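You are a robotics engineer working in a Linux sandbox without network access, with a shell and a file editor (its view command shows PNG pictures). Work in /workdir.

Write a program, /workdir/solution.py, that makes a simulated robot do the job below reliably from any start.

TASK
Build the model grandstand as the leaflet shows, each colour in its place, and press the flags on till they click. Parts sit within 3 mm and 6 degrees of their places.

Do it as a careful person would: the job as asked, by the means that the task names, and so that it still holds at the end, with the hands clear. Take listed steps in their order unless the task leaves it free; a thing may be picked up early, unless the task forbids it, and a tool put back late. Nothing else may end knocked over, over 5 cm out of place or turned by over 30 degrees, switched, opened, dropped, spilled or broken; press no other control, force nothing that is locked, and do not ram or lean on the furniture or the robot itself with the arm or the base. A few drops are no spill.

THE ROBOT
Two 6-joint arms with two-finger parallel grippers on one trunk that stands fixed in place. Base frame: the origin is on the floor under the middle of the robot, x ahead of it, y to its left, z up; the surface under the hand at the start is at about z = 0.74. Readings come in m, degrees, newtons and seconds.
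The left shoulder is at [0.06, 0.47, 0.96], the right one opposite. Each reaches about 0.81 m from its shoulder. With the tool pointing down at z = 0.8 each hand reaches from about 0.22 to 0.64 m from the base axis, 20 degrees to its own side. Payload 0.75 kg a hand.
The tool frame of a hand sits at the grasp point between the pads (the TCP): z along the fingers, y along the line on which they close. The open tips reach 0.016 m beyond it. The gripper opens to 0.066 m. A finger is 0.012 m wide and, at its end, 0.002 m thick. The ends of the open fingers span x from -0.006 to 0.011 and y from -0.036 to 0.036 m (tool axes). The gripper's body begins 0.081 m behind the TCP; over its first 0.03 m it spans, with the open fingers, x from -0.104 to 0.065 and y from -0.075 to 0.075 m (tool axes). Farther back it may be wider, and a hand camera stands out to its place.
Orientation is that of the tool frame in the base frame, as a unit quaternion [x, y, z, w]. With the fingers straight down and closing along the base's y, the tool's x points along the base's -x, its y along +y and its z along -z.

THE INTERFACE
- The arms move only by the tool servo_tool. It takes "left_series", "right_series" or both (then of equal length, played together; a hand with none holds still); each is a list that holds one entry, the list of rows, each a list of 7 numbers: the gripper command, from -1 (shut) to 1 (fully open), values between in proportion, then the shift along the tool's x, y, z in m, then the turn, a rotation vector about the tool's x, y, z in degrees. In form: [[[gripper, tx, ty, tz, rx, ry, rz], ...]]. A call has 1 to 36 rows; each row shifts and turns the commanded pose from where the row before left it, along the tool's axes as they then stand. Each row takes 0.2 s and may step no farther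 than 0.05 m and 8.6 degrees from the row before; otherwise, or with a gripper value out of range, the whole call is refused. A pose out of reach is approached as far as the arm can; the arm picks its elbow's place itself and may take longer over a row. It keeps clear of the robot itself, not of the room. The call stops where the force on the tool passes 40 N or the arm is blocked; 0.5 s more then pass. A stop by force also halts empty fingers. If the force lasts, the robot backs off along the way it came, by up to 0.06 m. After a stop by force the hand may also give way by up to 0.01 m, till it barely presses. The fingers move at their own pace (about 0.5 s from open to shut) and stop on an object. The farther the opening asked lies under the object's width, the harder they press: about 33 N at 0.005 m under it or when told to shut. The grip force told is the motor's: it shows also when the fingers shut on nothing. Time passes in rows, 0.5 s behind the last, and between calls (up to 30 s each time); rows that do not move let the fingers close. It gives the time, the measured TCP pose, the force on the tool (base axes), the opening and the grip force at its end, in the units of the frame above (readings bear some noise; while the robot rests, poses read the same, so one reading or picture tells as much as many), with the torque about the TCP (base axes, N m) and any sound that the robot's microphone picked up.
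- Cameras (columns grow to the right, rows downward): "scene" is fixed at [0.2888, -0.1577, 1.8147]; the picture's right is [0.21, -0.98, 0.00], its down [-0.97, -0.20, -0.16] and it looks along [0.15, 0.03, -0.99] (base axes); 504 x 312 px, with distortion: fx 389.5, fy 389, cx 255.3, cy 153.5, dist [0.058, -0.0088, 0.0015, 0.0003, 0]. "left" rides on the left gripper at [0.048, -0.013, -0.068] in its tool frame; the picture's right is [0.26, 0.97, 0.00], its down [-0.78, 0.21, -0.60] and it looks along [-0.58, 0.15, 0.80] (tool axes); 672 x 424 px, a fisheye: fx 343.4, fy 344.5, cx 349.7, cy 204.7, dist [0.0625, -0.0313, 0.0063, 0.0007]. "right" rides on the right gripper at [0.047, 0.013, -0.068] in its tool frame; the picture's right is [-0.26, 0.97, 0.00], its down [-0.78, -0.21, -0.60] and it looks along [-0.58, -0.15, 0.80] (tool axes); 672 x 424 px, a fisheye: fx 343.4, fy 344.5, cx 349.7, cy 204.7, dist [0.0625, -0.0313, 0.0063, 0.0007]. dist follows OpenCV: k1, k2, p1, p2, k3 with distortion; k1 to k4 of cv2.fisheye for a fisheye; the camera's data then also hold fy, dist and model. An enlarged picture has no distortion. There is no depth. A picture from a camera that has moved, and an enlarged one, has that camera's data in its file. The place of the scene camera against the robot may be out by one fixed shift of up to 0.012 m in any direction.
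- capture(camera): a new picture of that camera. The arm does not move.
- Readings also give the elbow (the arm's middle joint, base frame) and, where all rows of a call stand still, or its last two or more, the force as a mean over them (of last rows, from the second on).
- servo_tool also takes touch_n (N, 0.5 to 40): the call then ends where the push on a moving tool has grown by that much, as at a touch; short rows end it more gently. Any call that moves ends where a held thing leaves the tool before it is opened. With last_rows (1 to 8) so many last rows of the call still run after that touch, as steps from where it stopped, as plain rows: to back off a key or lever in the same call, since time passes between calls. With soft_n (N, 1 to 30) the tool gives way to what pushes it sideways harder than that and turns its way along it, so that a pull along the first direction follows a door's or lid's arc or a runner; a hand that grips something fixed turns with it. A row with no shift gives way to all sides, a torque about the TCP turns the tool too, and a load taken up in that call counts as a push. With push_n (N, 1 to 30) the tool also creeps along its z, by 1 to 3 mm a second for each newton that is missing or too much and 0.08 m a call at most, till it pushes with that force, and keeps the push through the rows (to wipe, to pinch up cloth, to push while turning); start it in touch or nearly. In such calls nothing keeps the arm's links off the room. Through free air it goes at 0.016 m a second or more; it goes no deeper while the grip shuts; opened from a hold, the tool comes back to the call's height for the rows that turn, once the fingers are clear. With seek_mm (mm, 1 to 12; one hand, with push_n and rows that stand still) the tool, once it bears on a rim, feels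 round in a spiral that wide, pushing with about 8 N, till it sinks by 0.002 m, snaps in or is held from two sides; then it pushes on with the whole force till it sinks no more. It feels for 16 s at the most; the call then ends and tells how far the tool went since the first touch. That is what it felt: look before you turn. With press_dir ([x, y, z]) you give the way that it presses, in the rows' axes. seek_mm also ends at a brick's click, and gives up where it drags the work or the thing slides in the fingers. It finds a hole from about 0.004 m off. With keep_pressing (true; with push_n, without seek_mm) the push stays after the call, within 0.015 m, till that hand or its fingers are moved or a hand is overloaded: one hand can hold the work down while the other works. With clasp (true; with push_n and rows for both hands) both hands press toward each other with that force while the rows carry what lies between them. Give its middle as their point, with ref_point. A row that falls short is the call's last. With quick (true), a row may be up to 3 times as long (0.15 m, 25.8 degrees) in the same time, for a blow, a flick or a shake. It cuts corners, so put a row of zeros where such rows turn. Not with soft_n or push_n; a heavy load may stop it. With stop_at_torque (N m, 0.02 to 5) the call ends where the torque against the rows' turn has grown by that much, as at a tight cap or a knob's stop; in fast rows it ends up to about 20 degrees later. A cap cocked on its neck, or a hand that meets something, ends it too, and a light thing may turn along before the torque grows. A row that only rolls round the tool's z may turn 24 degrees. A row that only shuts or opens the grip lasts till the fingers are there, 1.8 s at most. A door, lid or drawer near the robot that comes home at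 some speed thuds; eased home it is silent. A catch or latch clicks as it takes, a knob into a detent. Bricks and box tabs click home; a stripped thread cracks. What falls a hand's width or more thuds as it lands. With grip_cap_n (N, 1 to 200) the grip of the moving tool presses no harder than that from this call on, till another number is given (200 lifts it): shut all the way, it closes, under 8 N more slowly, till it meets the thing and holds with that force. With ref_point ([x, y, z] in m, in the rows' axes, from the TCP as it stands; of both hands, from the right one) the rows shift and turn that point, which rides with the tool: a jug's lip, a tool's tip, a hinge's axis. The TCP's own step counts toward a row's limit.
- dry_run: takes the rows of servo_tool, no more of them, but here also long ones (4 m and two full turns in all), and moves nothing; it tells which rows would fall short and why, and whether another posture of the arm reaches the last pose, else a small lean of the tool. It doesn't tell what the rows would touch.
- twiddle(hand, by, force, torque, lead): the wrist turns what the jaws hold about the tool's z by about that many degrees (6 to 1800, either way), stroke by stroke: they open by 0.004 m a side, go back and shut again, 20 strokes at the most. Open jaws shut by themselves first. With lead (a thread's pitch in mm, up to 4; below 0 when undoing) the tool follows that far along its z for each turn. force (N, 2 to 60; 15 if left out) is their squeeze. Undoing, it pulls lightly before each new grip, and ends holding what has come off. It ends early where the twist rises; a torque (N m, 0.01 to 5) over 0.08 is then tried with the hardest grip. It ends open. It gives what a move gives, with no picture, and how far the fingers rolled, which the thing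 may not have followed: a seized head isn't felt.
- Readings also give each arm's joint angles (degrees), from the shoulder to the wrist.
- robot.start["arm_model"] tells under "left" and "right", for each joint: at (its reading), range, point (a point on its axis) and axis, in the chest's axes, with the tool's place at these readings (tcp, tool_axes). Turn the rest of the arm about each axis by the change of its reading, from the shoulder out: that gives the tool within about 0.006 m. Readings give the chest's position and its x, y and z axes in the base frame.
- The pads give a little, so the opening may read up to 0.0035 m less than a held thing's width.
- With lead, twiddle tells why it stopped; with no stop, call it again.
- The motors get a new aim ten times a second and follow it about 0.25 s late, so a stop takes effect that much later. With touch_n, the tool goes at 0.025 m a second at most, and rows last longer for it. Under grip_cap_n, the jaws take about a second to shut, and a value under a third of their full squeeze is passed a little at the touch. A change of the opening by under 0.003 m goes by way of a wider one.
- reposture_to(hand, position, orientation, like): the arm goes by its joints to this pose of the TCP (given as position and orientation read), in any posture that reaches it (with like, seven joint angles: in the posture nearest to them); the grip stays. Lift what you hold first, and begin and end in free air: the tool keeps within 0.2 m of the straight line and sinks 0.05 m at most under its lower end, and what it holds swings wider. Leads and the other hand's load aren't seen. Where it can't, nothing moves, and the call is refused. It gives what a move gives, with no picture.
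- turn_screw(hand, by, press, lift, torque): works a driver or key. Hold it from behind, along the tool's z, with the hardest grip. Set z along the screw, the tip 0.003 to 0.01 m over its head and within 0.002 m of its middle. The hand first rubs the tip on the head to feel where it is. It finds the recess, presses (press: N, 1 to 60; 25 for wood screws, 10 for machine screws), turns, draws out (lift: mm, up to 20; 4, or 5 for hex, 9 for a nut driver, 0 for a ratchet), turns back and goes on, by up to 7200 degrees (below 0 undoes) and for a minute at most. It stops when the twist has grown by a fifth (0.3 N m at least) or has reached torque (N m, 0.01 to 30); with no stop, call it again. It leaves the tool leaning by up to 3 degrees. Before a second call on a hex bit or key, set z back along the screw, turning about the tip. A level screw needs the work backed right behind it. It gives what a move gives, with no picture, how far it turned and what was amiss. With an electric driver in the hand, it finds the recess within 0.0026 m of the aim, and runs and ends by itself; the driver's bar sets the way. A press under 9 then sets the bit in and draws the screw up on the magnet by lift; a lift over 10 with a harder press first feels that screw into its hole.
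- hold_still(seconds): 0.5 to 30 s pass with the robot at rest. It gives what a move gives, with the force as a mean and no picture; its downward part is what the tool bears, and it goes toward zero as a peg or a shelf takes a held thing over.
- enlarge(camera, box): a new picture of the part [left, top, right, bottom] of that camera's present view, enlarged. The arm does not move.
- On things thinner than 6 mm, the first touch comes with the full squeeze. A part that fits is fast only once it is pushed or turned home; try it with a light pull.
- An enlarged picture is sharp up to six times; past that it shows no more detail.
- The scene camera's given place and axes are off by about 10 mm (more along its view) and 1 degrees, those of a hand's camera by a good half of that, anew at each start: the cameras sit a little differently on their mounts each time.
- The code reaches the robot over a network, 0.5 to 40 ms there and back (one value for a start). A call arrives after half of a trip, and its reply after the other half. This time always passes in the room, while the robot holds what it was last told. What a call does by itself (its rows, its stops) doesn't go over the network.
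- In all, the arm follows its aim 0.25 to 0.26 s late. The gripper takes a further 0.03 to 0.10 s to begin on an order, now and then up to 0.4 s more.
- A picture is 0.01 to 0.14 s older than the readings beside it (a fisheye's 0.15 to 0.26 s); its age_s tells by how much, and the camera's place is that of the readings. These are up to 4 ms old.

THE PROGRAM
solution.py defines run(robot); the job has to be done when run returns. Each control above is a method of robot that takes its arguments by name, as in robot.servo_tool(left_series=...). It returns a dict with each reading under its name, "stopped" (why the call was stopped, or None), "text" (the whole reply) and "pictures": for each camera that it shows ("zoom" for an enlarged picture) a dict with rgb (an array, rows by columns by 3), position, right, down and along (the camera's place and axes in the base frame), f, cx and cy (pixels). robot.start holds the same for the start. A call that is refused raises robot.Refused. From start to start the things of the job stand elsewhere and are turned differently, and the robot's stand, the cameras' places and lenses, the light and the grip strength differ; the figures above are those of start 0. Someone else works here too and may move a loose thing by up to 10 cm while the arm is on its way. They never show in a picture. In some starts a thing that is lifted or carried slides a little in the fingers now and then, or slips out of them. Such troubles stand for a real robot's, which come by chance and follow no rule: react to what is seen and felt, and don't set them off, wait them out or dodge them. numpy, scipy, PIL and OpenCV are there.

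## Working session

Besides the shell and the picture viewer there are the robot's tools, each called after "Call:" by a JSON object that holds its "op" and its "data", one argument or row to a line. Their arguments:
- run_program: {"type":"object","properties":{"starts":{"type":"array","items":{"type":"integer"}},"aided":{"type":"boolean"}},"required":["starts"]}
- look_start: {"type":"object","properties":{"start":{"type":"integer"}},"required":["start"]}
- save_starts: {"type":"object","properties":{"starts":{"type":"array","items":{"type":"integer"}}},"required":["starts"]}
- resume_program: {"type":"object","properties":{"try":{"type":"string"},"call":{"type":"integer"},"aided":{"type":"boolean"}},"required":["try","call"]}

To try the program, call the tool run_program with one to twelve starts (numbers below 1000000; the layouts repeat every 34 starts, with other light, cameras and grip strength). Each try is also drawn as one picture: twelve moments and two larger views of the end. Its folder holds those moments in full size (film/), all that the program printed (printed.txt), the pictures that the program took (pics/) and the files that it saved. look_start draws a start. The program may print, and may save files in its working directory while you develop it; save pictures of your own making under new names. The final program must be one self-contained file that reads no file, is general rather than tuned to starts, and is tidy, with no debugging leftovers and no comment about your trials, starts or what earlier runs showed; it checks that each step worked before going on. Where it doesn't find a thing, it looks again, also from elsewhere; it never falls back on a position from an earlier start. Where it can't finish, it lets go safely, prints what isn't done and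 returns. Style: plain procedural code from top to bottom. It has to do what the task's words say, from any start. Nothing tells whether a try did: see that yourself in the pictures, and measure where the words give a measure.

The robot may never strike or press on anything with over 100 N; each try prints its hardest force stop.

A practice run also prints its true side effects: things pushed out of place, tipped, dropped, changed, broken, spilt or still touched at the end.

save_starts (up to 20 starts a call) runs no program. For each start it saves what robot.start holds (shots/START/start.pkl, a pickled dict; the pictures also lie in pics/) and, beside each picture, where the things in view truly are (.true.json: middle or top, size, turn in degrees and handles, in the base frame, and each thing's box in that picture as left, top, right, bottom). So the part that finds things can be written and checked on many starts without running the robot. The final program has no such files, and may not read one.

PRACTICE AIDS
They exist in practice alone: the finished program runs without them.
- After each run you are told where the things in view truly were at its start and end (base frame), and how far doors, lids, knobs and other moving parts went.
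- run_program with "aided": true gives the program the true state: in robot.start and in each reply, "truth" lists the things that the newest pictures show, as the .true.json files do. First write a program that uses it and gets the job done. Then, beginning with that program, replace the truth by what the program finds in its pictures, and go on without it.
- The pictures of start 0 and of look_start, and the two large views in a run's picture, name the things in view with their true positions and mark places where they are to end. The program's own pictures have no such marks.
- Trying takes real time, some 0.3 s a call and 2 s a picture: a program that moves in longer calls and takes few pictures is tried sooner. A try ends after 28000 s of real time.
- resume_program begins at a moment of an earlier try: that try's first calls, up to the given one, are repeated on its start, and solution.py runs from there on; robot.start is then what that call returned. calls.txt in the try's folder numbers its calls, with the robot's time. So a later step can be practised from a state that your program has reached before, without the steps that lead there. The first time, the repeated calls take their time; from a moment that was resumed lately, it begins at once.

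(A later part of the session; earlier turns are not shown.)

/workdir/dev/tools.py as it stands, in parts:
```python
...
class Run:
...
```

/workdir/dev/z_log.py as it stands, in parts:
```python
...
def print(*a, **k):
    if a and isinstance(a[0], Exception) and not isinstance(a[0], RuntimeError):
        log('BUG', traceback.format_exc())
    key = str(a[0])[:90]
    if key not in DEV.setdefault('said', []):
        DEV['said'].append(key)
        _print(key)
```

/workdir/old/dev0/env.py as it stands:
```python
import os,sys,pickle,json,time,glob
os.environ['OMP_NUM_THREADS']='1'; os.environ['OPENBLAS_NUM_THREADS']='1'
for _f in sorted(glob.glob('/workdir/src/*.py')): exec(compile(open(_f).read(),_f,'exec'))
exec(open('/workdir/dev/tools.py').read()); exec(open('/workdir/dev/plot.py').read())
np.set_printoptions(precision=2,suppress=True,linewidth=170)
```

```bash
cd /workdir && cat src/e_world.py src/d_parts.py
```

```text
# ---------------------------------------------------------------- what is believed about the world
# Every thing has a pose in its parent's frame. One Kalman filter holds the errors of all these poses and of the arms.

FRICTION = np.array([0.16, 0.82, 0.28, 0.14, 0.14, 0.12])
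WOBBLE = spread(1.8, 0.45)
SNUG = spread(0.2, 0.5)


def add_thing(world, parent, local, cov, **fields):
    first = len(world["cov"])
    world["cov"] = block_diag(world["cov"], cov)
    thing = dict(parent=parent, local=local, slot=slice(first, first + len(cov)), gain=np.eye(6), **fields)
    world["things"].append(thing)
    return thing


def place(thing):
    return thing["local"] if thing["parent"] is None else place(thing["parent"]) @ thing["local"]


def levers(world, thing):
    """The twist of a thing, in the robot's frame, per unit of each error."""
    H = np.zeros((6, len(world["cov"])))
    while thing is not None:
        H[:, thing["slot"]] = adjoint(place(thing)) @ thing["gain"]
        thing = thing["parent"]
    return H


def relative(world, thing, other):
    """The twist of a thing against another, in its own frame, per unit of each error."""
    return adjoint(inv(place(thing))) @ (levers(world, thing) - levers(world, other))


def loosen(world, thing, cov):
    world["cov"][thing["slot"], thing["slot"]] += cov


def assume(world, thing, parent, local, cov):
    """Gives a thing a new pose and forgets the old one."""
    thing.update(parent=parent, local=local)
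    world["cov"][thing["slot"]] = world["cov"][:, thing["slot"]] = 0
    loosen(world, thing, cov)


def attach(world, thing, parent):
    """From now on the thing moves with another parent."""
    F = np.eye(len(world["cov"]))
    F[thing["slot"]] = relative(world, thing, parent)
    world["cov"] = F @ world["cov"] @ F.T
    thing.update(local=inv(place(parent)) @ place(thing), parent=parent)


def spread_about(frame, shift_mm, turn_deg):
    """The covariance of a thing's twist, from standard deviations in a frame that has a pose in the thing's."""
    return adjoint(frame) @ spread(shift_mm, turn_deg) @ adjoint(frame).T


def locate(arm):
    """Sets the arm's pose, and how it depends on the arm's errors, from the joint readings."""
    arm["local"] = true_tool(arm, arm["errors"])
    steps = [inv(arm["local"]) @ true_tool(arm, arm["errors"] + step) for step in np.eye(13) * 1e-5]
    arm["gain"] = np.array([twist_of(step) for step in steps]).T / 1e-5


def note(world, arm, reply):
    """Takes in a reply. What the arm's errors don't explain about the hand's pose fades as it moves on."""
    before, hand = arm["local"], arm["hand"]
    arm["reading"] = tool_reading(reply, arm["name"])
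    arm["joints"], arm["width"] = joints_for(arm, arm["reading"])[0], reply[arm["name"] + "_width"]
    locate(arm)
    step = inv(before) @ arm["local"]
    kept = np.exp(-norm(step[:3, 3]) / 0.25 - norm(turn_of(step)) / 60 - 0.002)
    hand["local"] = from_twist(kept * twist_of(hand["local"]))
    world["cov"][hand["slot"]] *= kept
    world["cov"][:, hand["slot"]] *= kept
    loosen(world, hand, (1 - kept ** 2) * WOBBLE)


def add_arm(world, start, name):
    cov = np.diag(np.r_[[0.005] * 3, 1.0, 1.5, 1.5, 2.5, 2.5, 4, [0.7] * 4] ** 2)
    arm = add_thing(world, None, tool_reading(start, name), cov, errors=np.zeros(13), grip=1.0, held=None, grasp=None,
                    **arm_build(start, name))
    arm["lag"], arm["lag doubt"] = np.c_[np.zeros(6), FRICTION], np.array([np.diag([0.1, 0.2 * f]) ** 2 for f in FRICTION])
    mount = inv(tool_reading(start, name)) @ camera_reading(start["pictures"][name])
    arm["hand"] = add_thing(world, arm, np.eye(4), WOBBLE)
    arm["camera"] = add_thing(world, arm["hand"], mount, spread((4, 4, 8), 0.6), white=np.array([0.04, -0.09, 5.1]))
    note(world, arm, start)
    arm["command"] = forward(arm, arm["joints"] + droop(arm, arm["joints"]))[0]
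    return arm


def add_parts(world):
    """The parts in the leaflet's order, each with its place, and with its stand where it has one."""
    kit, parts = world["kit"], []

    def add(name, shape, paint, support, goal, stand=None, after=(), clicks=False):
        parts.append(add_thing(world, kit, pose(np.r_[stand or (0, 0), MAT] * MM), spread(0.3, 1), name=name, shape=shape,
                               paint=paint, support=support, goal=pose(np.array(goal) * MM), after=after, clicks=clicks,
                               known=bool(stand), built=False, clicked=False, hints=[], steps=0, failed=[]))
        return parts[-1]

    frame, figure, board, post, flag = frame_shape(), figure_shape(), panel_shape(46, 32), post_shape(), flag_shape()
    for y, stand, name in zip(SLOTS[::-1], FRAME_STANDS, ("left", "middle", "right")):
        add(name + " frame", frame, "wood", kit, (0, y, -SINK), stand)
    pegs = (-40, 40, -20)
    rows = [add(paint + " row", row_shape(pegs[k]), paint, kit, (26 * k - 26, 0, 28 + 17 * k - SINK), after=parts[:3])
            for k, paint in enumerate(("red", "white", "blue"))]
    for row, peg, paint in zip(rows, pegs, ("yellow", "green", "orange")):
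        add(paint + " figure", figure, paint, row, (0, peg, 9), after=[row])
    add("wall", panel_shape(97, 100), "teal", kit, (53, 0, -SINK), WALL_STAND)
    for paint, y, stand in zip(("yellow", "green"), (51, -51), BOARD_STANDS):
        add(paint + " board", board, paint, kit, (-53, y, -SINK), stand)
    for corner, stand, name in zip(CORNERS, POST_STANDS, ("back left", "front left", "back right", "front right")):
        add(name + " post", post, "white", kit, (*corner, -SINK), stand)
    roof = add("roof", roof_shape(), "red", kit, (0, 0, 112 - SINK), after=parts[:])
    for y, name in ((81, "left"), (-81, "right")):
        add(name + " flag", flag, "white", roof, (0, y, 4), after=[roof], clicks=True)
    return parts


def make_world(robot):
    world = dict(robot=robot, cov=np.zeros((0, 0)), things=[], room=room_solids(), tried=([], None),
                 trunk=box((-150, 168), (-560, 560), (600, 890)), link=box((-38, 38), (-38, 38), (-30, 330)))
    world["arms"] = [add_arm(world, robot.start, name) for name in ("left", "right")]
    world["kit"] = add_thing(world, None, pose((0, 0, TABLE_TOP - TABLE * MM)), np.zeros((6, 6)),
                             name="kit", shape=kit_shape(), known=False)
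    world["parts"] = add_parts(world)
    world["leaflet"] = add_thing(world, world["kit"], pose(np.array([180, 0, TABLE + 2]) * MM, (0, -62, 0)), np.zeros((6, 6)),
                                 name="leaflet", shape=leaflet_shape(), known=True)
    return world


def other_arm(world, arm):
    return world["arms"][arm is world["arms"][0]]


def gripper_solids(T, width, margin=0.0):
    return [placed(piece, T @ pose((0, side * width / 2, 0)), margin) for piece, side, _ in gripper()]


def arm_solids(world, arm, T, margin=0.0):
    """The gripper and the two links of an arm whose tool has the pose T."""
    _, elbow, wrist, axes = forward(arm, joints_for(arm, T)[0])
    solids = gripper_solids(T, arm["width"], margin)
    for a, b in ((arm["shoulder"], elbow), (elbow, wrist)):
        z = unit(b - a)
        solids.append(placed(world["link"], poses(np.c_[np.cross(axes[0], z), axes[0], z], a), margin))
    return solids


def obstacles(world, *without):
    """All that is known to stand around, the arms apart."""
    if not world["kit"]["known"]:
        return [world["trunk"], box((150, 900), (-700, 700), (700, 880))]
    solids = [placed(world["trunk"], np.eye(4))] + [placed(s, place(world["kit"]), 0, paint) for s, paint in zip(world["room"], ("wood", "any"))]
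    for thing in [world["kit"], world["leaflet"]] + world["parts"]:
        if thing["known"] and not any(thing is other for other in without):
            T, shape = place(thing), thing["shape"]
            frail = shape.get("frail") and not thing["built"]
            solids += [placed(s, T, 0, thing["paint"] if paint == "own" else paint, frail) for s, paint in zip(shape["bulk"], shape["paints"])]
    return solids


def standing(world, solids):
    """Those of the solids that rise above the mat."""
    floor = place(world["kit"])[2, 3] + (MAT + 2) * MM
    return [s for s in solids if s["corners"][:, 2].max() > floor]


# ---------------------------------------------------------------- looking

def take_picture(world, arm, point=None, half=None):
    """A picture by the arm's camera: whole, or enlarged to about `half` on all sides of a point."""
    if point is None:
        pic = world["robot"].capture(camera=arm["name"])["pictures"][arm["name"]]
    else:
        whole, P = world["robot"].start["pictures"][arm["name"]], moved(inv(place(arm["camera"])), point)
        size = np.array(whole["rgb"].shape[1::-1])
        half = np.clip(half / norm(P) * whole["f"], 45, size[1] / 2 - 1)
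        middle = np.clip(to_pixels(whole, P), half, size - half)
        frame = [int(v) for v in np.r_[middle - half, middle + half]]
        pic = world["robot"].enlarge(camera=arm["name"], box=frame)["pictures"]["zoom"]
    return dict(pic, camera=arm["camera"])


def view_of(world, pic, thing):
    """The picture, its camera's pose, and what may hide the thing in it."""
    blockers = standing(world, obstacles(world, thing)) if world["kit"]["known"] else []
    for arm in world["arms"]:
        if pic["camera"] is arm["camera"]:
            blockers += gripper_solids(place(arm["hand"]), arm["width"], 0.7 * MM)[:8]
        else:
            blockers += arm_solids(world, arm, place(arm["hand"]), 1.5 * MM)
    return pic, place(pic["camera"]), blockers


def match(world, thing, pic, around=None):
    """Fits the thing to the picture, within what is believed about its pose and the camera's."""
    H = relative(world, thing, pic["camera"])
    prior = H @ world["cov"] @ H.T + spread(0.04, 0.02)
    result = fit(view_of(world, pic, thing), thing["shape"], place(thing), prior, around)
    return dict(result, H=H, prior=prior, seen=inv(place(pic["camera"])) @ result["pose"])


def learn(world, thing, camera, result):
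    """The Kalman update by a fit."""
    gain = world["cov"] @ result["H"].T @ np.linalg.inv(result["prior"])
    for _ in range(2):
        change = gain @ twist_of(inv(place(thing)) @ place(camera) @ result["seen"])
        for other in world["things"]:
            if "errors" in other:
                other["errors"] = other["errors"] + change[other["slot"]]
                locate(other)
            else:
                other["local"] = other["local"] @ from_twist(change[other["slot"]])
    cov = world["cov"] - gain @ (result["prior"] - result["cov"]) @ gain.T
    world["cov"] = (cov + cov.T) / 2


def observe(world, thing, pics, doubt=None, doubted=None):
    """Measures a thing in pictures of one moment. If it fits badly, it is tried with more doubt about its pose,
    or about another thing's. Gives how well it fits, from 0 to 1, or None where too little of it shows."""
    def belief():
        return world["cov"].copy(), [dict(each) for each in world["things"]]

    def believe(cov, things):
        world["cov"] = cov.copy()
        for each, fields in zip(world["things"], things):
            each.update(fields)

    def attempt(pics, handicap):
        results = []
        for pic in pics:
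            result = match(world, thing, pic)
            if result["count"] >= 30:
                results.append(dict(result, pic=pic))
                if result["score"] > 0.4:
                    learn(world, thing, pic["camera"], result)
        merits = [result["score"] - 0.003 * result["strain"] for result in results] or [0]
        return dict(results=results, merit=np.mean(merits) - handicap, belief=belief())

    before = belief()
    attempts = [attempt(pics, 0)]
    pics = [result["pic"] for result in attempts[0]["results"]]
    if doubt is not None and any(result["score"] < 0.6 or result["strain"] > 25 for result in attempts[0]["results"]):
        for order in itertools.permutations(pics):
            believe(*before)
            loosen(world, doubted or thing, doubt)
            attempts.append(attempt(order, 0.05))
    best = max(attempts[:1] + [each for each in attempts[1:] if each["merit"] > 0.35], key=lambda each: each["merit"])
    believe(*best["belief"])
    return np.mean([result["score"] for result in best["results"]]) if pics else None


def observe_kit(world, pic):
    return observe(world, world["kit"], [pic], spread(5, 1.2), pic["camera"]["parent"])


def observe_fingers(world, arm, pic):
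    """Finds the camera's place on the hand from the outline of the open fingers."""
    hand, camera = arm["hand"], arm["camera"]
    H = relative(world, hand, camera)
    prior = H @ world["cov"] @ H.T + spread((0.7, 0.2, 0.7), 0.2)
    result = fit((pic, place(camera), []), finger_tips(arm["width"]), place(hand), prior)
    if result["score"] > 0.5:
        learn(world, hand, camera, dict(result, H=H, prior=prior, seen=inv(place(camera)) @ result["pose"]))
    return result["score"] > 0.5


# ---------------------------------------------------------------- the gripper (mm, tool axes)

PAD = np.array([3.2, 0, 12]) * MM
GAP = 4 * MM
OPEN = 66 * MM


@functools.cache
def gripper():
    """The shut gripper in pieces: each with its solid, the side to which it opens and the step of its skin."""
    pieces = []
    for side in (-1, 1):
        sections = [(z, xs, side * np.array(ys)) for z, xs, ys in (
            (16, (-1.7, 8.2), (0, 1.8)), (-2, (-8.2, 11.9), (1.7, 9.7)),
            (-38, (-21, 19), (5.2, 25.5)), (-75, (-27, 19.5), (8, 28.5)))]
        pieces += [(loft(*sections[k:k + 2]), side, step) for k, step in enumerate((4, 9, 14))]
        pieces.append((solid([(20 + 8.8 * np.cos(a), side * y, -50 + 8.8 * np.sin(a))
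                              for a in np.arange(6) * np.pi / 3 for y in (6, 26)]), side, 14))
    body = (box((-34, 27), (-77, 77), (-100, -73)), box((27, 62), (-28, 28), (-115, -70)),
            box((-105, -34), (-30, 30), (-145, -81)), box((-38, 38), (-42, 42), (-240, -100)))
    return pieces + [(piece, 0, step) for piece, step in zip(body, (22, 22, 24, 34))]


@functools.cache
def gripper_skin():
    """For each piece of the shut gripper: points on it, the side to which it opens and the room that it needs."""
    return [(skin_of(piece, step * MM), side, (0.4 * step - 1.2) * MM) for piece, side, step in gripper()]


def finger_tips(width):
    """The outline of the finger tips, by which a camera finds its place on the hand."""
    half = width / 2 / MM
    model = make_model([loft((16, (-1.7, 8.2), side * (half + np.array([0, 1.8]))),
                             (-20, (-14.5, 15.4), side * (half + np.array([3.5, 17.6])))) for side in (-1, 1)])
    keep = model["at"][:, 2] > -16 * MM
    model = {key: value if key == "solids" else value[keep] for key, value in model.items()}
    return dict(model, crease=np.zeros(keep.sum(), bool), black=True)


# ---------------------------------------------------------------- the kit (mm; x to the back, y to the left)

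TABLE_TOP = 0.74
MAT, TABLE = -17.7, -23.7
SLOTS = (-80, 0, 80)
CORNERS = ((53, 113), (-53, 113), (53, -113), (-53, -113))
FRAME_STANDS = ((75, -180), (75, -232), (75, -284))
POST_STANDS = ((45, -345), (100, -345), (45, -397), (100, -397))
WALL_STAND = (-20, -290)
BOARD_STANDS = ((-82, -355), (-82, -220))
SINK = 12


def kit_shape():
    """The mat with the base plate and the stands of the parts; the origin is the middle of the plate's top."""
    stands = [(at, 45.3, 9.4, 7.4) for at in FRAME_STANDS] + [(at, 11.3, 11.3, 13.5) for at in POST_STANDS]
    stands += [(WALL_STAND, 8.3, 103.5, 19.5)] + [(at, 8.4, 52.4, 7.4) for at in BOARD_STANDS]
    solids = [box((-66, 66), (-126, 126), (MAT, 0)), box((-193, 133), (-428, 428), (TABLE, MAT - 0.15))]
    solids += [column(*at, [(z, half_x, half_y) for z in (MAT, MAT + height)]) for at, half_x, half_y, height in stands]
    marks = [edge for y in SLOTS for edge in rim(0, y, 0, 39.2, 3.2)] + rim(53, 0, 0, 2.2, 97.2)
    marks += [edge for y in (-51, 51) for edge in rim(-53, y, 0, 2.2, 46.2)]
    marks += [edge for x, y in CORNERS for edge in rim(x, y, 0, 5.2, 5.2)]
    pegs = [column(-145, y, [(MAT, 4, 4), (MAT + 9, 4, 4)]) for y in (-324, -384)]
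    return dict(make_model(solids, marks), bulk=solids + pegs, paints=["white"] + ["mat"] * (len(solids + pegs) - 1))


def room_solids():
    """The table and the wall at its right end, around the kit's origin."""
    return [box((-225, 480), (-600, 600), (TABLE - 40, TABLE)), box((-900, 900), (-800, -603), (-100, 900))]


def leaflet_shape():
    """The sheet, with x up its face, and the dark picture in its corner; its bulk takes in its stand."""
    return dict(make_model([box((0, 297), (-210, 210), (-3, 0))], 3 * rim(45, -125.5, 0, 34, 66.5)),
                bulk=[box((-10, 305), (-218, 218), (-130, 8))], paints=["any"])


def rests_of(solids, middle):
    """The poses in which a body can lie on the plane z = 0, with its middle over the origin."""
    weight = np.average([s["middle"] for s in solids], 0, [ConvexHull(s["corners"]).volume for s in solids])
    hull, rests = ConvexHull(np.concatenate([s["corners"] for s in solids])), []
    heights = -hull.equations @ np.r_[weight, 1]
    for k in np.argsort(heights):
        down = hull.equations[k, :3]
        stable = (hull.equations @ np.r_[weight + heights[k] * down, 1]).max() < 0.02 * MM
        if stable and heights[k] < 3 * heights.min() + 3 * MM and all(down @ T[2, :3] > -0.9 for T in rests):
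            R = Rotation.align_vectors([-UP], [down])[0].as_matrix()
            rests.append(poses(R, np.r_[-(R @ middle)[:2], -hull.equations[k, 3]]))
    return rests


def part_shape(solids, marks, bulk, pinches, hold, sink, turns=(0,), stands=False):
    """A part: its edges; its bulk, as solids with their paints; its pinches, as (xs, ys, zs, axis that the
    fingers close along, turn about z, cost); the best place to hold it with the distances that matter; how deep
    it sinks into its place; the turns about z that leave it the same; and whether it stands by itself."""
    shape = dict(make_model(solids, marks), bulk=[s for s, _ in bulk], paints=[paint for _, paint in bulk],
                 pinches=pinches, hold=np.array(hold) * MM, sink=sink * MM, turns=turns, stands=stands)
    corners = np.concatenate([s["corners"] for s in shape["bulk"]])
    middle = (corners.min(0) + corners.max(0)) / 2
    radius = np.linalg.norm(corners - middle, axis=1).max()
    skin = np.concatenate([skin_of(s, 3 * MM + radius / 12) for s in shape["bulk"]])
    return dict(shape, corners=corners, middle=middle, radius=radius, frail=radius < 0.04, skin=skin, rests=rests_of(shape["bulk"], middle),
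                feet=corners[corners[:, 2] < 0.1 * MM], scatter=scattered(shape["bulk"], 160),
                levers=np.linalg.norm(np.cross((corners - middle)[:, None], np.eye(3)), axis=-1).max(0))


def panel_shape(half_length, height):
    faces = (-2, 2), (-half_length, half_length)
    panel = column(0, 0, [(0, 1, half_length - 1), (1.7, 2, half_length), (height, 2, half_length)])
    pinches = [(*faces, (SINK + 2, height), 0, 0, 0)] + [((-6, 6), faces[1], (0, height), 2, 0, 3)] * (height < 55)
    return part_shape([panel], [], [(box(*faces, (0, height)), "own")], pinches, ((0, 0, height - 12), (50, 40, 25)), SINK)


def frame_shape():
    steps = ((-39, 28), (-13, 45), (13, 62))
    solids = [column(0, 0, [(0, 37.8, 1.8), (1.7, 39, 3), (28, 39, 3)]),
              box((-13, 39), (-3, 3), (28, 45)), box((13, 39), (-3, 3), (45, 62))]
    solids += [column(x + 13, 0, [(z, 4, 3), (z + 4.6, 4, 3), (z + 7, 2.4, 1.4)]) for x, z in steps]
    bulk = [(box((x, x + 26), (-3, 3), (0, z)), "own") for x, z in steps]
    bulk += [(box((x + 9, x + 17), (-3, 3), (z, z + 7)), "own") for x, z in steps]
    pinches = [((x, 39), (-3, 3), (SINK + 2, z), 1, 0, 0) for x, z in steps]
    pinches += [((x + 7, x + 19), (-6.5, 6.5), (0, z + 7), 2, 0, 3) for x, z in steps[:2]]
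    pinches += [((-13, 39), (-6.5, 6.5), (28, 45), 0, 0, 3), ((13, 39), (-6.5, 6.5), (45, 62), 0, 0, 3)]
    return part_shape(solids, [], bulk, pinches, ((0, 0, 28), (25, 25, 25)), SINK)


def row_shape(peg):
    plank = (-12, 12), (-100, 100), (0, 9)
    solids = [box(*plank), column(0, peg, [(9, 2.5, 2.5), (14.2, 2.5, 2.5), (16, 1.3, 1.3)])]
    solids += [pebble((8.9, 11.9), (y - 9, y + 9), (7.7, 19), 1) for y in range(-90, 100, 20)]
    marks = [edge for y in SLOTS for edge in rim(0, y, 9, 4.45, 3.45) + rim(0, y, 0, 4.45, 3.45, -UP)]
    bulk = [(box(*plank), "own"), (box((9, 12), (-99, 99), (9, 19)), "own"),
            (box((-2.5, 2.5), (peg - 2.5, peg + 2.5), (9, 16)), "own")]
    return part_shape(solids, marks, bulk, [((-12, 12), (-72, 72), (1, 12), 0, 0, 0)], ((0, 0, 5.5), (50, 35, 3)), 7, stands=True)


def figure_shape():
    hips, torso = ((-6, 6), (-6.9, 6.9), (0, 8.3)), ((-4.5, 5.5), (-7.5, 7.5), (7.6, 21.1))
    head = [(24.5 + 4.2 * np.sin(a), 4.2 * np.cos(a)) for a in np.radians((-60, -20, 15, 50, 80))]
    solids = [pebble(*hips, 1.3), pebble(*torso, 2.4), lathe(0, 0, head, 12), box((-6.4, -2), (-2.9, 2.9), (25.4, 26.1))]
    for side in (-1, 1):
        solids.append(pebble((-12, -4), (0.6 * side, 6.5 * side), (0.2, 5.6), 1.8))
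        solids.append(rounded([(0, 6.4 * side, 18), (-7, 5 * side, 7.6)], 1.9))
    bulk = [(box(*hips), "navy"), (box((-12, -6), (-6.5, 6.5), (0, 5.6)), "navy"), (box(*torso), "own"),
            (lathe(0, 0, [(21.1, 3), (24.3, 4), (27.8, 2.5)], 6), "own")]
    pinches = [(*torso, 1, 0, 0), (*torso, 0, 0, 0.5), (*hips, 1, 0, 0.5)]
    pinches += [((-4, 4), (-8.2, 8.2), torso[2], 1, turn, 3 + abs(turn) / 20) for turn in (-45, -30, -15, 15, 30, 45)]
    return part_shape(solids, [], bulk, pinches, ((0.5, 0, 13.5), (8, 8, 8)), 7, stands=True)


def post_shape():
    solids = [column(0, 0, [(0, 3.8, 3.8), (1.8, 5, 5), (112, 5, 5)]),
              column(0, 0, [(112, 3, 3), (116.5, 3, 3), (121, 1.15, 1.15)])]
    shaft = (-5, 5), (-5, 5), (30, 112)
    bulk = [(box((-5, 5), (-5, 5), (0, 112)), "own"), (box((-3, 3), (-3, 3), (112, 121)), "own")]
    pinches = [(*shaft, 0, 0, 0), (*shaft, 1, 0, 0)]
    return part_shape(solids, [], bulk, pinches, ((0, 0, 85), (5, 5, 60)), SINK, (0, 90, 180, 270))


def roof_shape():
    plate, sign = box((-63, 63), (-124, 124), (0, 4)), ((-8, 8), (-48, 48), (4, 26))
    pins = [lathe(0, y, [(4, 2.5), (11.3, 2.5), (13.1, 1.3)], 12) for y in (-81, 81)]
    marks = [edge for x, y in CORNERS for edge in rim(x, y, 4, 3.5, 3.5) + rim(x, y, 0, 3.5, 3.5, -UP)]
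    bulk = [(plate, "own"), (box(*sign), "white")] + [(column(0, y, [(4, 2.5, 2.5), (13, 2.5, 2.5)]), "own") for y in (-81, 81)]
    return part_shape([plate, box(*sign)] + pins, marks, bulk, [(*sign, 0, 0, 0)], ((0, 0, 12), (20, 20, 15)), 9, (0, 180), True)


def flag_shape():
    cloth = box((-0.6, 0.6), (-25.6, -1.6), (37, 53))
    solids = [lathe(0, 0, [(0, 6.5), (12.9, 6.5)], 16), lathe(0, 0, [(12.9, 1.65), (54, 1.65)], 8), cloth]
    bulk = [(column(0, 0, [(0, 6.4, 6.4), (13, 6.4, 6.4)]), "own"), (box((-1.5, 1.5), (-1.5, 1.5), (13, 54)), "own"), (cloth, "own")]
    pinches = [((-6.5, 6.5), (-6.5, 6.5), (0, 13), 0, turn, 0) for turn in (0, 90)]
    return part_shape(solids, [], bulk, pinches, ((0, 0, 7), (4, 4, 6)), 9, stands=True)
```

```bash
cd /workdir && cat dev/env.py dev/v.py; cat runs/024_start14/printed.txt; ls runs/024_start14 runs/024_start14/film; grep -n -i -E "plate|base|mat" runs/024_start14/*.txt | head -20
```

```text
import os,sys,pickle,json,time,glob,types
os.environ['OMP_NUM_THREADS']='1'; os.environ['OPENBLAS_NUM_THREADS']='1'
for _f in sorted(glob.glob('/workdir/src/*.py')): exec(compile(open(_f).read(),_f,'exec'))
exec(open('/workdir/dev/tools.py').read())
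np.set_printoptions(precision=2,suppress=True,linewidth=170)
exec(open('/workdir/dev/env.py').read())
# usage: run start idx[:thing,thing] ...
R=Run(int(sys.argv[1]),int(sys.argv[2])); ims=[]
for a in sys.argv[3:]:
    i=int(a.split(':')[0]); pic=R.pic(i); w=R.w
    later=[o for o in R.obs if o.get('index') is not None and o['index']>i]
    fits=[o for o in R.obs if o.get('index')==i and o.get('thing')]
    im=big(pic,1).copy(); plain=a.endswith('p')
    if not a.endswith(':'):
        for o in {o['thing']:o for o in fits}.values():
            R.at(o); t=R.part(o['thing']); draw(im,view_of(w,pic,t),t['shape'],o['pose'],(255,0,255) if t is not w['kit'] else (0,255,255),most=500)
        R.pic(i); arm=pic['camera']['parent']['parent']
        draw(im,(pic,place(pic['camera']),[]),finger_tips(arm['width']),place(arm['hand']),(0,255,0))
    if im.shape[0]!=672: im=np.vstack([im,np.zeros((672-im.shape[0],672,3),np.uint8)])
    cv2.putText(im,str(i),(5,20),0,0.7,(255,255,0),2); ims.append(im)
n=len(ims)
tile(ims,min(n,2 if n<=4 else 3),scale=1.0 if n<=2 else 0.8 if n<=4 else 0.66)
   1    4.8
   2    7.2
   3   10.9
   4   10.9
   5   13.0
   6   13.0
   7   13.0
   8   15.5
   9   15.5
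  10   18.6
  11   18.6
  12   23.6
  13   23.6
  14   26.8
  15   26.8
  16   26.8
  17   32.1
  18   35.9
  19   35.9
  20   35.9
  21   38.4
  22   38.4
  23   41.4
  24   41.4
  25   46.5
  26   46.5
  27   49.7
  28   49.7
  29   54.5
  30   57.6
  31   57.6
  32   57.6
  33   57.6
  34   57.6
  35   65.0
  36   65.0
  37   65.0
  38   65.0
  39   70.0
  40   70.0
  41   70.0
  42   70.0
  43   78.8
  44   78.8
  45   78.8
  46   83.6
  47   83.6
  48   83.6
  49   88.9
  50   88.9
  51   88.9
  52   97.2
  53   98.1
  54  103.9
  55  103.9
  56  105.3
  57  106.5
  58  108.8
  59  108.8
  60  110.0
  61  111.2
  62  112.3
  63  113.4
  64  114.5
  65  115.6
  66  117.1
  67  119.2
  68  119.2
  69  123.2
  70  128.8
  72  128.8
  73  131.0
  74  133.5
  76  133.5
  77  135.3
  78  137.6
  80  137.6
  81  141.7
  83  141.7
  84  148.3
  86  148.3
  87  156.1
  89  156.1
  90  157.9
  91  158.6
  92  160.9
  94  160.9
  96  172.3
  97  176.2
  99  176.2
 100  179.2
 101  184.6
 103  184.6
the left frame doesn't sit right
 104  193.6
 105  194.5
 106  199.5
 107  199.5
 108  200.9
 109  202.1
 110  204.0
 111  204.0
 112  205.2
 113  206.2
 114  208.3
 115  208.3
 116  213.6
 117  219.0
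 119  219.0
 120  221.0
 121  223.1
 123  223.1
 124  225.5
 125  227.8
 127  227.8
 128  230.6
 130  230.6
 131  233.3
 133  233.3
 134  236.1
 136  236.1
 137  238.2
 138  239.3
 139  241.2
 141  241.2
 142  243.6
 143  245.7
 145  245.7
 146  248.5
 148  248.5
 149  251.6
 151  251.6
 152  254.4
 154  254.4
 155  256.5
the left frame doesn't go in
 156  257.4
 157  263.4
 158  264.7
 159  270.1
 161  270.1
 162  271.9
 163  274.0
 165  274.0
 166  276.7
 168  276.7
 169  279.5
 171  279.5
 172  282.9
 174  282.9
 175  285.7
 177  285.7
 178  287.9
 179  289.0
 180  291.7
 182  291.7
 183  294.6
 185  294.6
 186  297.1
 188  297.1
 189  299.9
 191  299.9
 192  303.0
 194  303.0
 195  305.2
 196  306.1
 197  311.4
 198  316.8
 199  318.7
 200  319.8
 201  320.8
 202  322.7
 203  325.1
 204  329.9
 205  329.9
 206  331.2
 207  333.2
 208  333.2
 209  334.5
 210  335.6
 211  336.7
 212  337.7
the fingers missed the left frame
 213  338.8
 214  339.9
 215  342.0
 216  347.2
 217  351.7
 218  352.6
 219  352.6
 220  352.6
 222  363.6
 223  363.6
 224  363.6
 225  369.7
 226  369.7
 227  369.7
 228  378.2
 229  378.2
 230  378.2
 231  385.8
 232  385.8
 233  385.8
 234  385.8
 235  385.8
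 236  392.0
 237  392.0
 238  392.0
 239  392.0
 240  392.0
 241  398.1
 242  398.1
 243  402.4
 244  402.4
 245  408.5
 246  408.5
 247  408.5
 248  408.5
 249  408.5
 250  408.5
 251  408.5
 252  408.5
 253  415.3
 254  415.3
 255  415.3
 256  415.3
 257  415.3
 258  422.4
 259  422.4
 260  422.4
 261  422.4
 262  422.4
 263  422.4
 264  422.4
 265  422.4
 266  430.4
 267  430.4
 268  430.4
 269  430.4
 270  430.4
 271  430.4
 272  430.4
 273  430.4
 274  430.4
 275  430.4
 276  430.4
 277  436.7
 278  436.7
 279  436.7
 280  436.7
 281  436.7
 282  444.0
 283  444.0
 284  444.0
 285  444.0
 286  444.0
 287  451.4
 288  451.4
 289  457.6
 290  457.6
 291  457.6
 292  457.6
 293  457.6
 294  464.0
 295  464.0
 296  464.0
 297  464.0
 298  464.0
 299  474.9
 300  474.9
 301  474.9
 302  474.9
 303  474.9
 304  474.9
 305  474.9
 306  474.9
 307  483.9
 308  483.9
 309  489.9
 310  489.9
 311  489.9
 312  494.0
 313  494.0
 314  494.0
 315  501.0
 316  501.0
 317  501.0
 318  509.2
 319  509.2
 320  509.2
 321  516.5
 322  516.5
 323  516.5
 324  520.3
 325  520.3
 326  520.3
 327  528.0
 328  528.0
 329  528.0
 330  537.4
 331  537.4
 332  537.4
 333  547.1
 334  547.1
 335  547.1
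 336  551.9
 337  551.9
 338  551.9
 339  557.9
 340  557.9
 341  557.9
 342  565.5
 343  565.5
 344  565.5
the left frame is not to be seen
 345  575.3
 346  579.1
 347  583.6
 348  583.6
 349  583.6
 350  587.8
 351  587.8
 352  587.8
 353  597.9
 354  604.7
 355  604.7
 356  606.0
 357  607.1
 358  608.2
 359  609.4
 360  610.5
 361  612.2
 362  612.2
 363  613.5
 364  614.7
 365  615.8
 366  616.9
 367  618.0
 368  619.0
 369  621.1
 370  621.1
 371  628.6
 372  629.8
 373  637.4
 374  637.4
 375  638.6
 376  639.7
 377  641.9
 378  641.9
 379  643.1
 380  644.0
 381  645.2
 382  646.1
 383  648.0
 384  652.8
 385  652.8
 386  660.8
 387  665.6
 388  666.6
 390  666.6
 391  668.5
 392  670.4
 394  670.4
 395  672.7
 396  675.2
 398  675.2
 399  678.2
 401  678.2
 402  681.4
 404  681.4
 405  684.4
 407  684.4
 408  687.0
 409  688.1
 410  690.6
 412  690.6
 413  693.0
 414  695.2
 416  695.2
 417  698.4
 419  698.4
 420  701.6
 422  701.6
 423  704.6
 425  704.6
 426  707.1
the middle frame doesn't go in
 427  708.0
 428  712.8
 429  714.1
 430  719.0
 432  719.0
 433  721.3
 434  723.4
 436  723.4
 437  725.6
 438  727.5
 440  727.5
 441  730.7
 443  730.7
 444  733.9
 446  733.9
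 447  736.7
 449  736.7
 450  739.4
 452  739.4
 453  743.8
 455  743.8
 456  748.0
 458  748.0
 459  752.5
 461  752.5
 462  754.9
 463  756.1
 464  758.1
 466  758.1
 467  760.1
 468  762.0
 470  762.0
 471  764.9
 473  764.9
 474  767.7
 476  767.7
 477  770.3
 479  770.3
 480  772.3
 481  773.2
 482  778.1
 483  784.9
 484  787.9
 485  789.0
 486  790.3
 487  792.5
 488  797.4
 489  801.6
 490  803.3
 491  803.3
 492  803.3
 493  807.9
 494  807.9
 495  807.9
 496  814.3
 497  814.3
 498  814.3
 499  824.0
 500  824.0
 501  824.0
 502  831.6
 503  831.6
 504  831.6
 505  831.6
 506  831.6
 507  837.6
 508  837.6
 509  843.0
 510  843.0
 511  847.0
 512  847.0
 513  847.0
 514  847.0
 515  847.0
 516  853.4
 517  853.4
 518  853.4
 519  853.4
 520  853.4
 521  853.4
 522  853.4
 523  853.4
 524  862.0
 525  862.0
 526  862.0
 527  862.0
 528  862.0
 529  862.0
 530  862.0
 531  862.0
 532  869.2
 533  869.2
 534  869.2
 535  869.2
 536  869.2
 537  869.2
 538  869.2
 539  869.2
 540  869.2
 541  869.2
 542  869.2
 543  879.4
 544  879.4
 545  879.4
 546  879.4
 547  879.4
 548  886.7
 549  886.7
 550  886.7
 551  886.7
 552  886.7
 553  894.1
 554  894.1
 555  894.1
 556  894.1
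 557  894.1
 558  900.1
 559  900.1
 560  905.5
 561  905.5
 562  905.5
 563  905.5
 564  905.5
 565  913.6
 566  913.6
 567  913.6
 568  913.6
 569  913.6
 570  922.6
 571  922.6
 572  929.1
 573  929.1
 574  934.8
 575  934.8
 576  934.8
 577  938.7
 578  938.7
 579  938.7
 580  945.8
 581  945.8
 582  945.8
 583  953.6
 584  953.6
 585  953.6
 586  960.7
 587  960.7
 588  960.7
 589  965.1
 590  965.1
 591  965.1
 592  971.7
 593  971.7
 594  971.7
 595  979.3
 596  979.3
 597  979.3
 598  987.0
 599  987.0
 600  987.0
 601  990.6
 602  990.6
 603  990.6
 604  998.0
 605  998.0
 606  998.0
 607 1006.4
 608 1006.4
 609 1006.4
the middle frame is not to be seen
 610 1014.2
 612 1022.8
 613 1028.2
 614 1028.2
 615 1028.2
 616 1034.1
 617 1034.1
 618 1034.1
 619 1041.4
 620 1041.4
 621 1041.4
 622 1048.5
 623 1048.5
 624 1048.5
 625 1056.3
 626 1056.3
 627 1056.3
 628 1059.8
 629 1059.8
 630 1059.8
 631 1066.5
 632 1066.5
 633 1066.5
 634 1071.9
 635 1071.9
 636 1071.9
no hand can bring the middle frame to its place
 637 1105.5
 638 1109.5
 639 1109.5
 640 1109.5
 641 1113.8
 642 1113.8
 643 1113.8
 644 1120.0
 645 1120.0
 646 1120.0
 647 1128.0
 648 1128.0
 649 1128.0
 650 1135.6
 651 1135.6
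 652 1135.6
 653 1141.3
 654 1141.3
 655 1141.3
 656 1147.3
 657 1147.3
 658 1147.3
 659 1155.2
 660 1155.2
 661 1155.2
 662 1163.1
 663 1163.1
 664 1163.1
 665 1166.1
 666 1166.1
 667 1166.1
 668 1174.0
 669 1174.0
 670 1174.0
 671 1180.5
 672 1180.5
 673 1180.5
 674 1189.3
 675 1189.3
 676 1192.7
 677 1192.7
 678 1192.7
 679 1192.7
 680 1192.7
 681 1198.5
 682 1198.5
 683 1202.8
 684 1202.8
 685 1208.3
 686 1208.3
 687 1208.3
 688 1208.3
 689 1208.3
 690 1208.3
 691 1208.3
 692 1208.3
 693 1215.3
 694 1215.3
 695 1215.3
 696 1215.3
 697 1215.3
 698 1215.3
 699 1215.3
 700 1215.3
 701 1223.1
 702 1223.1
 703 1223.1
 704 1223.1
 705 1223.1
 706 1223.1
 707 1223.1
 708 1223.1
 709 1223.1
 710 1223.1
 711 1223.1
 712 1232.0
 713 1232.0
 714 1232.0
 715 1232.0
 716 1232.0
 717 1232.0
 718 1232.0
 719 1232.0
 720 1232.0
 721 1232.0
 722 1232.0
 723 1238.4
 724 1238.4
 725 1244.1
 726 1244.1
 727 1244.1
 728 1244.1
 729 1244.1
 730 1251.8
 731 1251.8
 732 1258.8
 733 1258.8
 734 1258.8
 735 1258.8
 736 1258.8
 737 1265.3
 738 1265.3
 739 1275.7
 740 1275.7
 741 1275.7
 742 1275.7
 743 1275.7
 744 1282.4
 745 1282.4
 746 1282.4
 747 1282.4
 748 1282.4
 749 1282.4
 750 1282.4
 751 1282.4
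 752 1290.1
 753 1290.1
 754 1290.1
 755 1295.6
 756 1295.6
 757 1295.6
 758 1301.4
 759 1301.4
 760 1301.4
 761 1309.8
 762 1309.8
 763 1309.8
 764 1317.8
 765 1317.8
 766 1317.8
 767 1322.1
 768 1322.1
 769 1322.1
 771 1336.6
 772 1336.6
 773 1336.6
 774 1343.8
 775 1343.8
 776 1343.8
 777 1352.0
 778 1352.0
 779 1352.0
 781 1361.3
 782 1361.3
 783 1361.3
 784 1366.7
 785 1366.7
 786 1366.7
 787 1376.0
 788 1376.0
 789 1376.0
the right frame is not to be seen
 790 1383.0
 791 1385.9
 792 1390.1
 793 1390.1
 794 1390.1
 795 1394.4
 796 1394.4
 797 1394.4
 798 1400.1
 799 1400.1
 800 1400.1
 801 1408.5
 802 1408.5
 803 1408.5
 804 1416.7
 805 1416.7
 806 1416.7
 807 1421.6
 808 1421.6
 809 1421.6
 810 1426.9
 811 1426.9
 812 1426.9
 813 1434.6
 814 1434.6
 815 1434.6
 816 1442.8
 817 1442.8
 818 1442.8
 819 1447.2
 820 1447.2
 821 1447.2
 822 1452.9
 823 1452.9
 824 1452.9
 825 1461.5
 826 1461.5
 827 1461.5
 828 1471.0
 829 1471.0
 830 1471.0
 831 1471.0
 832 1471.0
 833 1477.4
 834 1477.4
 835 1477.4
 836 1477.4
 837 1477.4
 838 1482.5
 839 1482.5
 840 1486.2
 841 1486.2
 842 1491.0
 843 1491.0
 844 1491.0
 845 1491.0
 846 1491.0
 847 1491.0
 848 1491.0
 849 1491.0
 850 1501.8
 851 1501.8
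 852 1501.8
 853 1501.8
 854 1501.8
 855 1501.8
 856 1501.8
 857 1501.8
 858 1509.2
 859 1509.2
 860 1509.2
 861 1509.2
 862 1509.2
 863 1515.4
 864 1515.4
 865 1519.0
 866 1519.0
 867 1519.0
 868 1519.0
 869 1519.0
 870 1527.0
 871 1527.0
 872 1532.2
 873 1532.2
 874 1532.2
 875 1532.2
 876 1532.2
 877 1532.2
 878 1532.2
 879 1532.2
 880 1539.7
 881 1539.7
 882 1539.7
 883 1539.7
 884 1539.7
 885 1546.3
 886 1546.3
 887 1546.3
 888 1546.3
 889 1546.3
 890 1546.3
 891 1546.3
 892 1546.3
 893 1553.3
 894 1553.3
 895 1560.8
 896 1560.8
 897 1560.8
 898 1560.8
 899 1560.8
 900 1568.5
 901 1568.5
 902 1568.5
 903 1573.5
 904 1573.5
 905 1573.5
 906 1582.1
 907 1582.1
 908 1582.1
 909 1589.8
 910 1589.8
 911 1589.8
 912 1599.3
 913 1599.3
 914 1599.3
 915 1603.1
 916 1603.1
 917 1603.1
 918 1610.3
 919 1610.3
 920 1610.3
 921 1621.0
 922 1621.0
 923 1621.0
 924 1629.9
 925 1629.9
 926 1629.9
 927 1632.8
 928 1632.8
 929 1632.8
 930 1638.6
 931 1638.6
 932 1638.6
 933 1648.5
 934 1648.5
 935 1648.5
 936 1658.7
 937 1660.1
 938 1665.6
 939 1665.6
 940 1666.9
 941 1669.2
 942 1669.2
 943 1670.6
 944 1671.5
 945 1673.7
 946 1673.7
 947 1678.3
 948 1683.6
 950 1683.6
 951 1686.4
 952 1688.9
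 954 1688.9
 955 1691.2
 956 1693.3
 958 1693.3
 959 1695.5
 961 1695.5
 962 1696.9
 963 1697.8
 964 1700.2
 966 1700.2
 967 1707.3
 968 1712.3
 969 1712.3
 970 1714.3
 971 1715.4
 972 1717.5
 973 1717.5
 974 1718.9
 975 1720.0
 976 1721.2
 977 1722.1
 978 1724.2
 979 1724.2
 980 1729.8
 981 1735.3
 983 1735.3
 984 1737.6
 985 1739.6
 987 1739.6
 988 1741.7
 989 1743.8
 991 1743.8
 992 1749.8
 994 1749.8
 995 1753.6
 997 1753.6
 998 1756.4
1000 1756.4
1001 1758.5
1002 1759.8
1003 1762.3
1005 1762.3
1006 1764.2
1007 1766.5
1009 1766.5
1010 1769.3
1012 1769.3
1013 1772.4
1015 1772.4
1016 1774.8
1018 1774.8
1019 1776.2
1020 1777.2
1021 1779.3
1023 1779.3
1024 1786.0
1026 1795.0
1027 1795.0
1028 1796.6
1029 1797.8
1030 1799.9
1031 1799.9
1032 1801.2
1033 1802.3
1034 1803.2
1035 1805.3
1036 1805.3
1037 1808.4
1038 1814.5
1040 1814.5
1041 1817.1
1042 1819.7
1044 1819.7
1045 1821.6
1046 1823.7
1048 1823.7
1049 1826.5
1051 1826.5
1052 1829.8
1054 1829.8
1055 1832.7
1057 1832.7
1058 1834.9
1059 1836.2
1060 1838.3
1062 1838.3
1063 1840.1
1064 1842.0
1066 1842.0
1067 1844.9
1069 1844.9
1070 1847.7
1072 1847.7
1073 1850.6
1075 1850.6
1076 1852.8
the green board doesn't go in
1077 1853.7
1078 1859.5
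1079 1861.2
1080 1867.4
1082 1867.4
1083 1870.2
1084 1872.3
1086 1872.3
1087 1874.1
1088 1876.2
1090 1876.2
1091 1878.8
1093 1878.8
1094 1881.5
1096 1881.5
1097 1884.3
1099 1884.3
1100 1886.4
1101 1887.7
1102 1889.9
1104 1889.9
1105 1892.4
1107 1892.4
1108 1894.9
1110 1894.9
1111 1897.7
1113 1897.7
1114 1902.8
1116 1902.8
1117 1905.3
1118 1906.3
1119 1912.2
1120 1916.9
1121 1919.3
1122 1920.4
1123 1921.3
1124 1923.2
1125 1929.0
1126 1933.2
1127 1933.2
1128 1933.2
1129 1937.9
1130 1937.9
1131 1937.9
1132 1944.0
1133 1944.0
1134 1944.0
1135 1949.8
1136 1949.8
1137 1952.0
1138 1955.5
1139 1955.5
1140 1957.0
1141 1958.2
1142 1960.3
1143 1960.3
1144 1961.6
1145 1962.7
1146 1963.8
1147 1965.0
1148 1966.1
1149 1967.1
the fingers missed the green board
1150 1968.2
1151 1969.8
1152 1971.9
1153 1976.7
1154 1980.4
1155 1982.2
1156 1982.2
1157 1982.2
1158 1986.9
1159 1986.9
1160 1986.9
1161 1992.6
1162 1992.6
1163 1992.6
1164 2002.1
1165 2002.1
1166 2002.1
1167 2009.1
1168 2010.1
1169 2010.1
1170 2010.1
1171 2010.1
1172 2010.1
1173 2010.1
1174 2017.9
1175 2017.9
1176 2021.8
1177 2022.7
1178 2027.6
1179 2027.6
1180 2029.2
1181 2030.3
1182 2032.3
1183 2032.3
1184 2033.5
1185 2034.4
1186 2036.6
1187 2036.6
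1188 2041.3
1189 2042.3
1190 2049.0
1191 2049.0
1192 2050.5
1193 2051.6
1194 2053.5
1195 2053.5
1196 2054.8
1197 2055.9
1198 2057.0
1199 2057.9
1200 2059.1
1201 2060.0
1202 2061.9
1203 2066.3
1204 2066.3
1205 2070.8
1206 2077.2
1207 2079.0
1209 2079.0
1210 2081.6
1211 2083.9
1213 2083.9
1214 2086.9
1216 2086.9
1217 2089.6
1219 2089.6
1220 2092.4
1222 2092.4
1223 2095.3
1225 2095.3
1226 2097.4
1227 2098.8
1228 2101.5
1230 2101.5
1231 2104.2
1233 2104.2
1234 2107.0
1236 2107.0
1237 2110.0
1239 2110.0
1240 2112.7
1242 2112.7
1243 2114.8
1244 2115.8
1245 2121.7
1246 2123.5
1247 2129.7
1249 2129.7
1250 2132.3
1251 2134.7
1253 2134.7
1254 2136.6
1255 2138.8
1257 2138.8
1258 2141.3
1260 2141.3
1261 2144.3
1263 2144.3
1264 2147.1
1266 2147.1
1267 2149.2
1268 2150.6
1269 2152.5
1271 2152.5
1272 2155.5
1274 2155.5
1275 2158.3
1277 2158.3
1278 2161.0
1280 2161.0
1281 2163.9
1283 2163.9
1284 2166.1
1285 2167.1
1286 2172.9
1287 2176.9
1288 2178.8
1289 2179.9
1290 2180.9
1291 2183.0
1292 2188.8
1293 2192.7
1294 2192.7
1295 2192.7
1296 2197.3
1297 2197.3
1298 2197.3
1299 2203.6
1300 2203.6
1301 2203.6
1302 2213.4
1303 2213.4
1304 2213.4
1305 2221.2
1306 2222.1
1307 2222.1
1308 2222.1
1309 2222.1
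1310 2222.1
1311 2222.1
1312 2229.6
1313 2229.6
1314 2229.6
1315 2229.6
1316 2234.5
1317 2234.5
1318 2237.8
1319 2237.8
1320 2242.5
1321 2242.5
1322 2242.5
1323 2247.7
1324 2247.7
1325 2247.7
1326 2247.7
1327 2254.2
1328 2254.2
1329 2254.2
1330 2261.6
1331 2261.6
1332 2261.6
1333 2265.2
1334 2265.2
1335 2265.2
1336 2272.2
1337 2272.2
1338 2272.2
1339 2272.2
1340 2278.6
1341 2278.6
1342 2282.3
1343 2282.3
1344 2282.3
1345 2288.5
1346 2288.5
1347 2293.9
1348 2293.9
1349 2293.9
1350 2298.2
1351 2298.2
ot"].enlarge(camera=arm["name"], box=frame)["pictures"]["zoom"]
          ~~~~~~~~~~~~~~~~~~~~~~^^^^^^^^^^^^^^^^^^^^^^^^^^^^^^^
  File "solution.py", line 2320, in call
    raise Cap()
<run_path>.Cap

runs/024_start14:
calls.txt
data.pkl
drives.pkl
film
film.png
log.txt
pics
printed.txt
solution.py

runs/024_start14/film:
00_0s.png
01_55s.png
02_110s.png
03_219s.png
04_337s.png
05_547s.png
06_792s.png
07_979s.png
08_1228s.png
09_1599s.png
10_1966s.png
11_2298s.png
```

```bash
cd /workdir && python dev/v.py 24 14 68: 71 72 75 79 82 85 88 93 2>&1 | tail -3; python - <<'E'
exec(open('/workdir/dev/env.py').read())
R=Run(24,14)
for m in R.moves:
    if 52<=m[0]<=104: print(m[0],m[1][0],m[2],np.round(np.array(m[3])*1000,1),np.array(m[4]),round(m[5]*1000,1))
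E
```

```text
52 l 21 [ 267.8  393.5 1029.8] [ 5.5 -2.6  1.1] 66.1
53 r 1 [310.6 -12.  957.3] [-0.7 -6.3  0.1] 60.0
54 r 26 [ 610.4 -230.6  836.7] [2.4 0.5 3.7] 60.0
56 r 4 [ 606.4 -228.3  828.7] [17.2  4.5 -2.5] 60.0
57 r 3 [ 606.5 -230.6  827.7] [-1.   0.  -1.1] 60.0
58 r 9 [ 606.2 -208.1  796.4] [6.2 0.7 1.4] 60.0
60 r 3 [ 605.9 -209.3  795.2] [ 0.6 -0.5  1.7] 60.0
61 r 3 [ 605.2 -210.7  791.1] [15.3  4.5 -2.1] 60.0
62 r 3 [ 604.4 -210.   792.7] [-17.8  -6.1   2.3] 60.0
63 r 3 [ 605.8 -208.9  790.9] [12.3  4.1 -1.3] 60.0
64 r 3 [ 604.8 -211.1  792.9] [-17.1  -5.    2.4] 60.0
65 r 3 [ 606.9 -209.6  794.4] [11.4  3.4 -0.2] 60.0
66 r 1 [ 606.4 -209.6  794.1] [-8.5 -2.2  0.3] 51.0
67 r 8 [ 605.5 -211.8  824.6] [ 7.6  2.1 -5.6] 51.0
69 r 12 [537.4 -38.3 846.6] [3.1 2.7 2.9] 51.0
70 l 24 [420.8  20.6 867.6] [-4.5  7.9  3. ] 66.1
73 r 7 [533.7 -30.9 812. ] [ 9.7  6.5 -1.1] 51.0
74 r 10 [535.3 -30.7 813.9] [-14.4 -10.9   1.2] 51.0
77 r 5 [537.7 -30.4 814.3] [3.5 2.3 1. ] 51.0
78 r 9 [537.4 -31.9 804.2] [-10.5  -7.9   0.1] 51.0
81 r 16 [534.6 -37.5 801.8] [7.5 5.  2. ] 51.0
84 r 28 [524.8 -48.4 809.5] [ 2.6  1.4 -1.2] 51.0
87 r 33 [515.5 -70.5 801. ] [9.3 4.6 4.5] 51.0
90 r 3 [514.2 -75.9 796.2] [ 0.2 -0.5 -1.7] 51.0
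91 r 1 [513.  -74.2 796.3] [ 6.3  4.1 -1.6] 66.1
92 r 9 [512.6 -79.8 834. ] [ 5.4  6.1 -4.6] 66.1
95 l 36 [507.6 149.7 926.3] [-11.    4.4   0.3] 66.1
96 l 10 [566.5 123.1 858.1] [-13.9   5.    2.2] 66.1
97 r 16 [430.5 -65.  837.2] [ 5.9 10.6 -6.2] 66.1
100 l 8 [527.9  52.9 852.2] [ 2.4 -1.8 -6.2] 66.1
101 r 23 [438.8  -6.7 859.5] [ -5.2 -10.5   2.5] 66.1
104 l 25 [ 271.2  414.4 1023.3] [ 6.1 -1.5  2.4] 66.1
```

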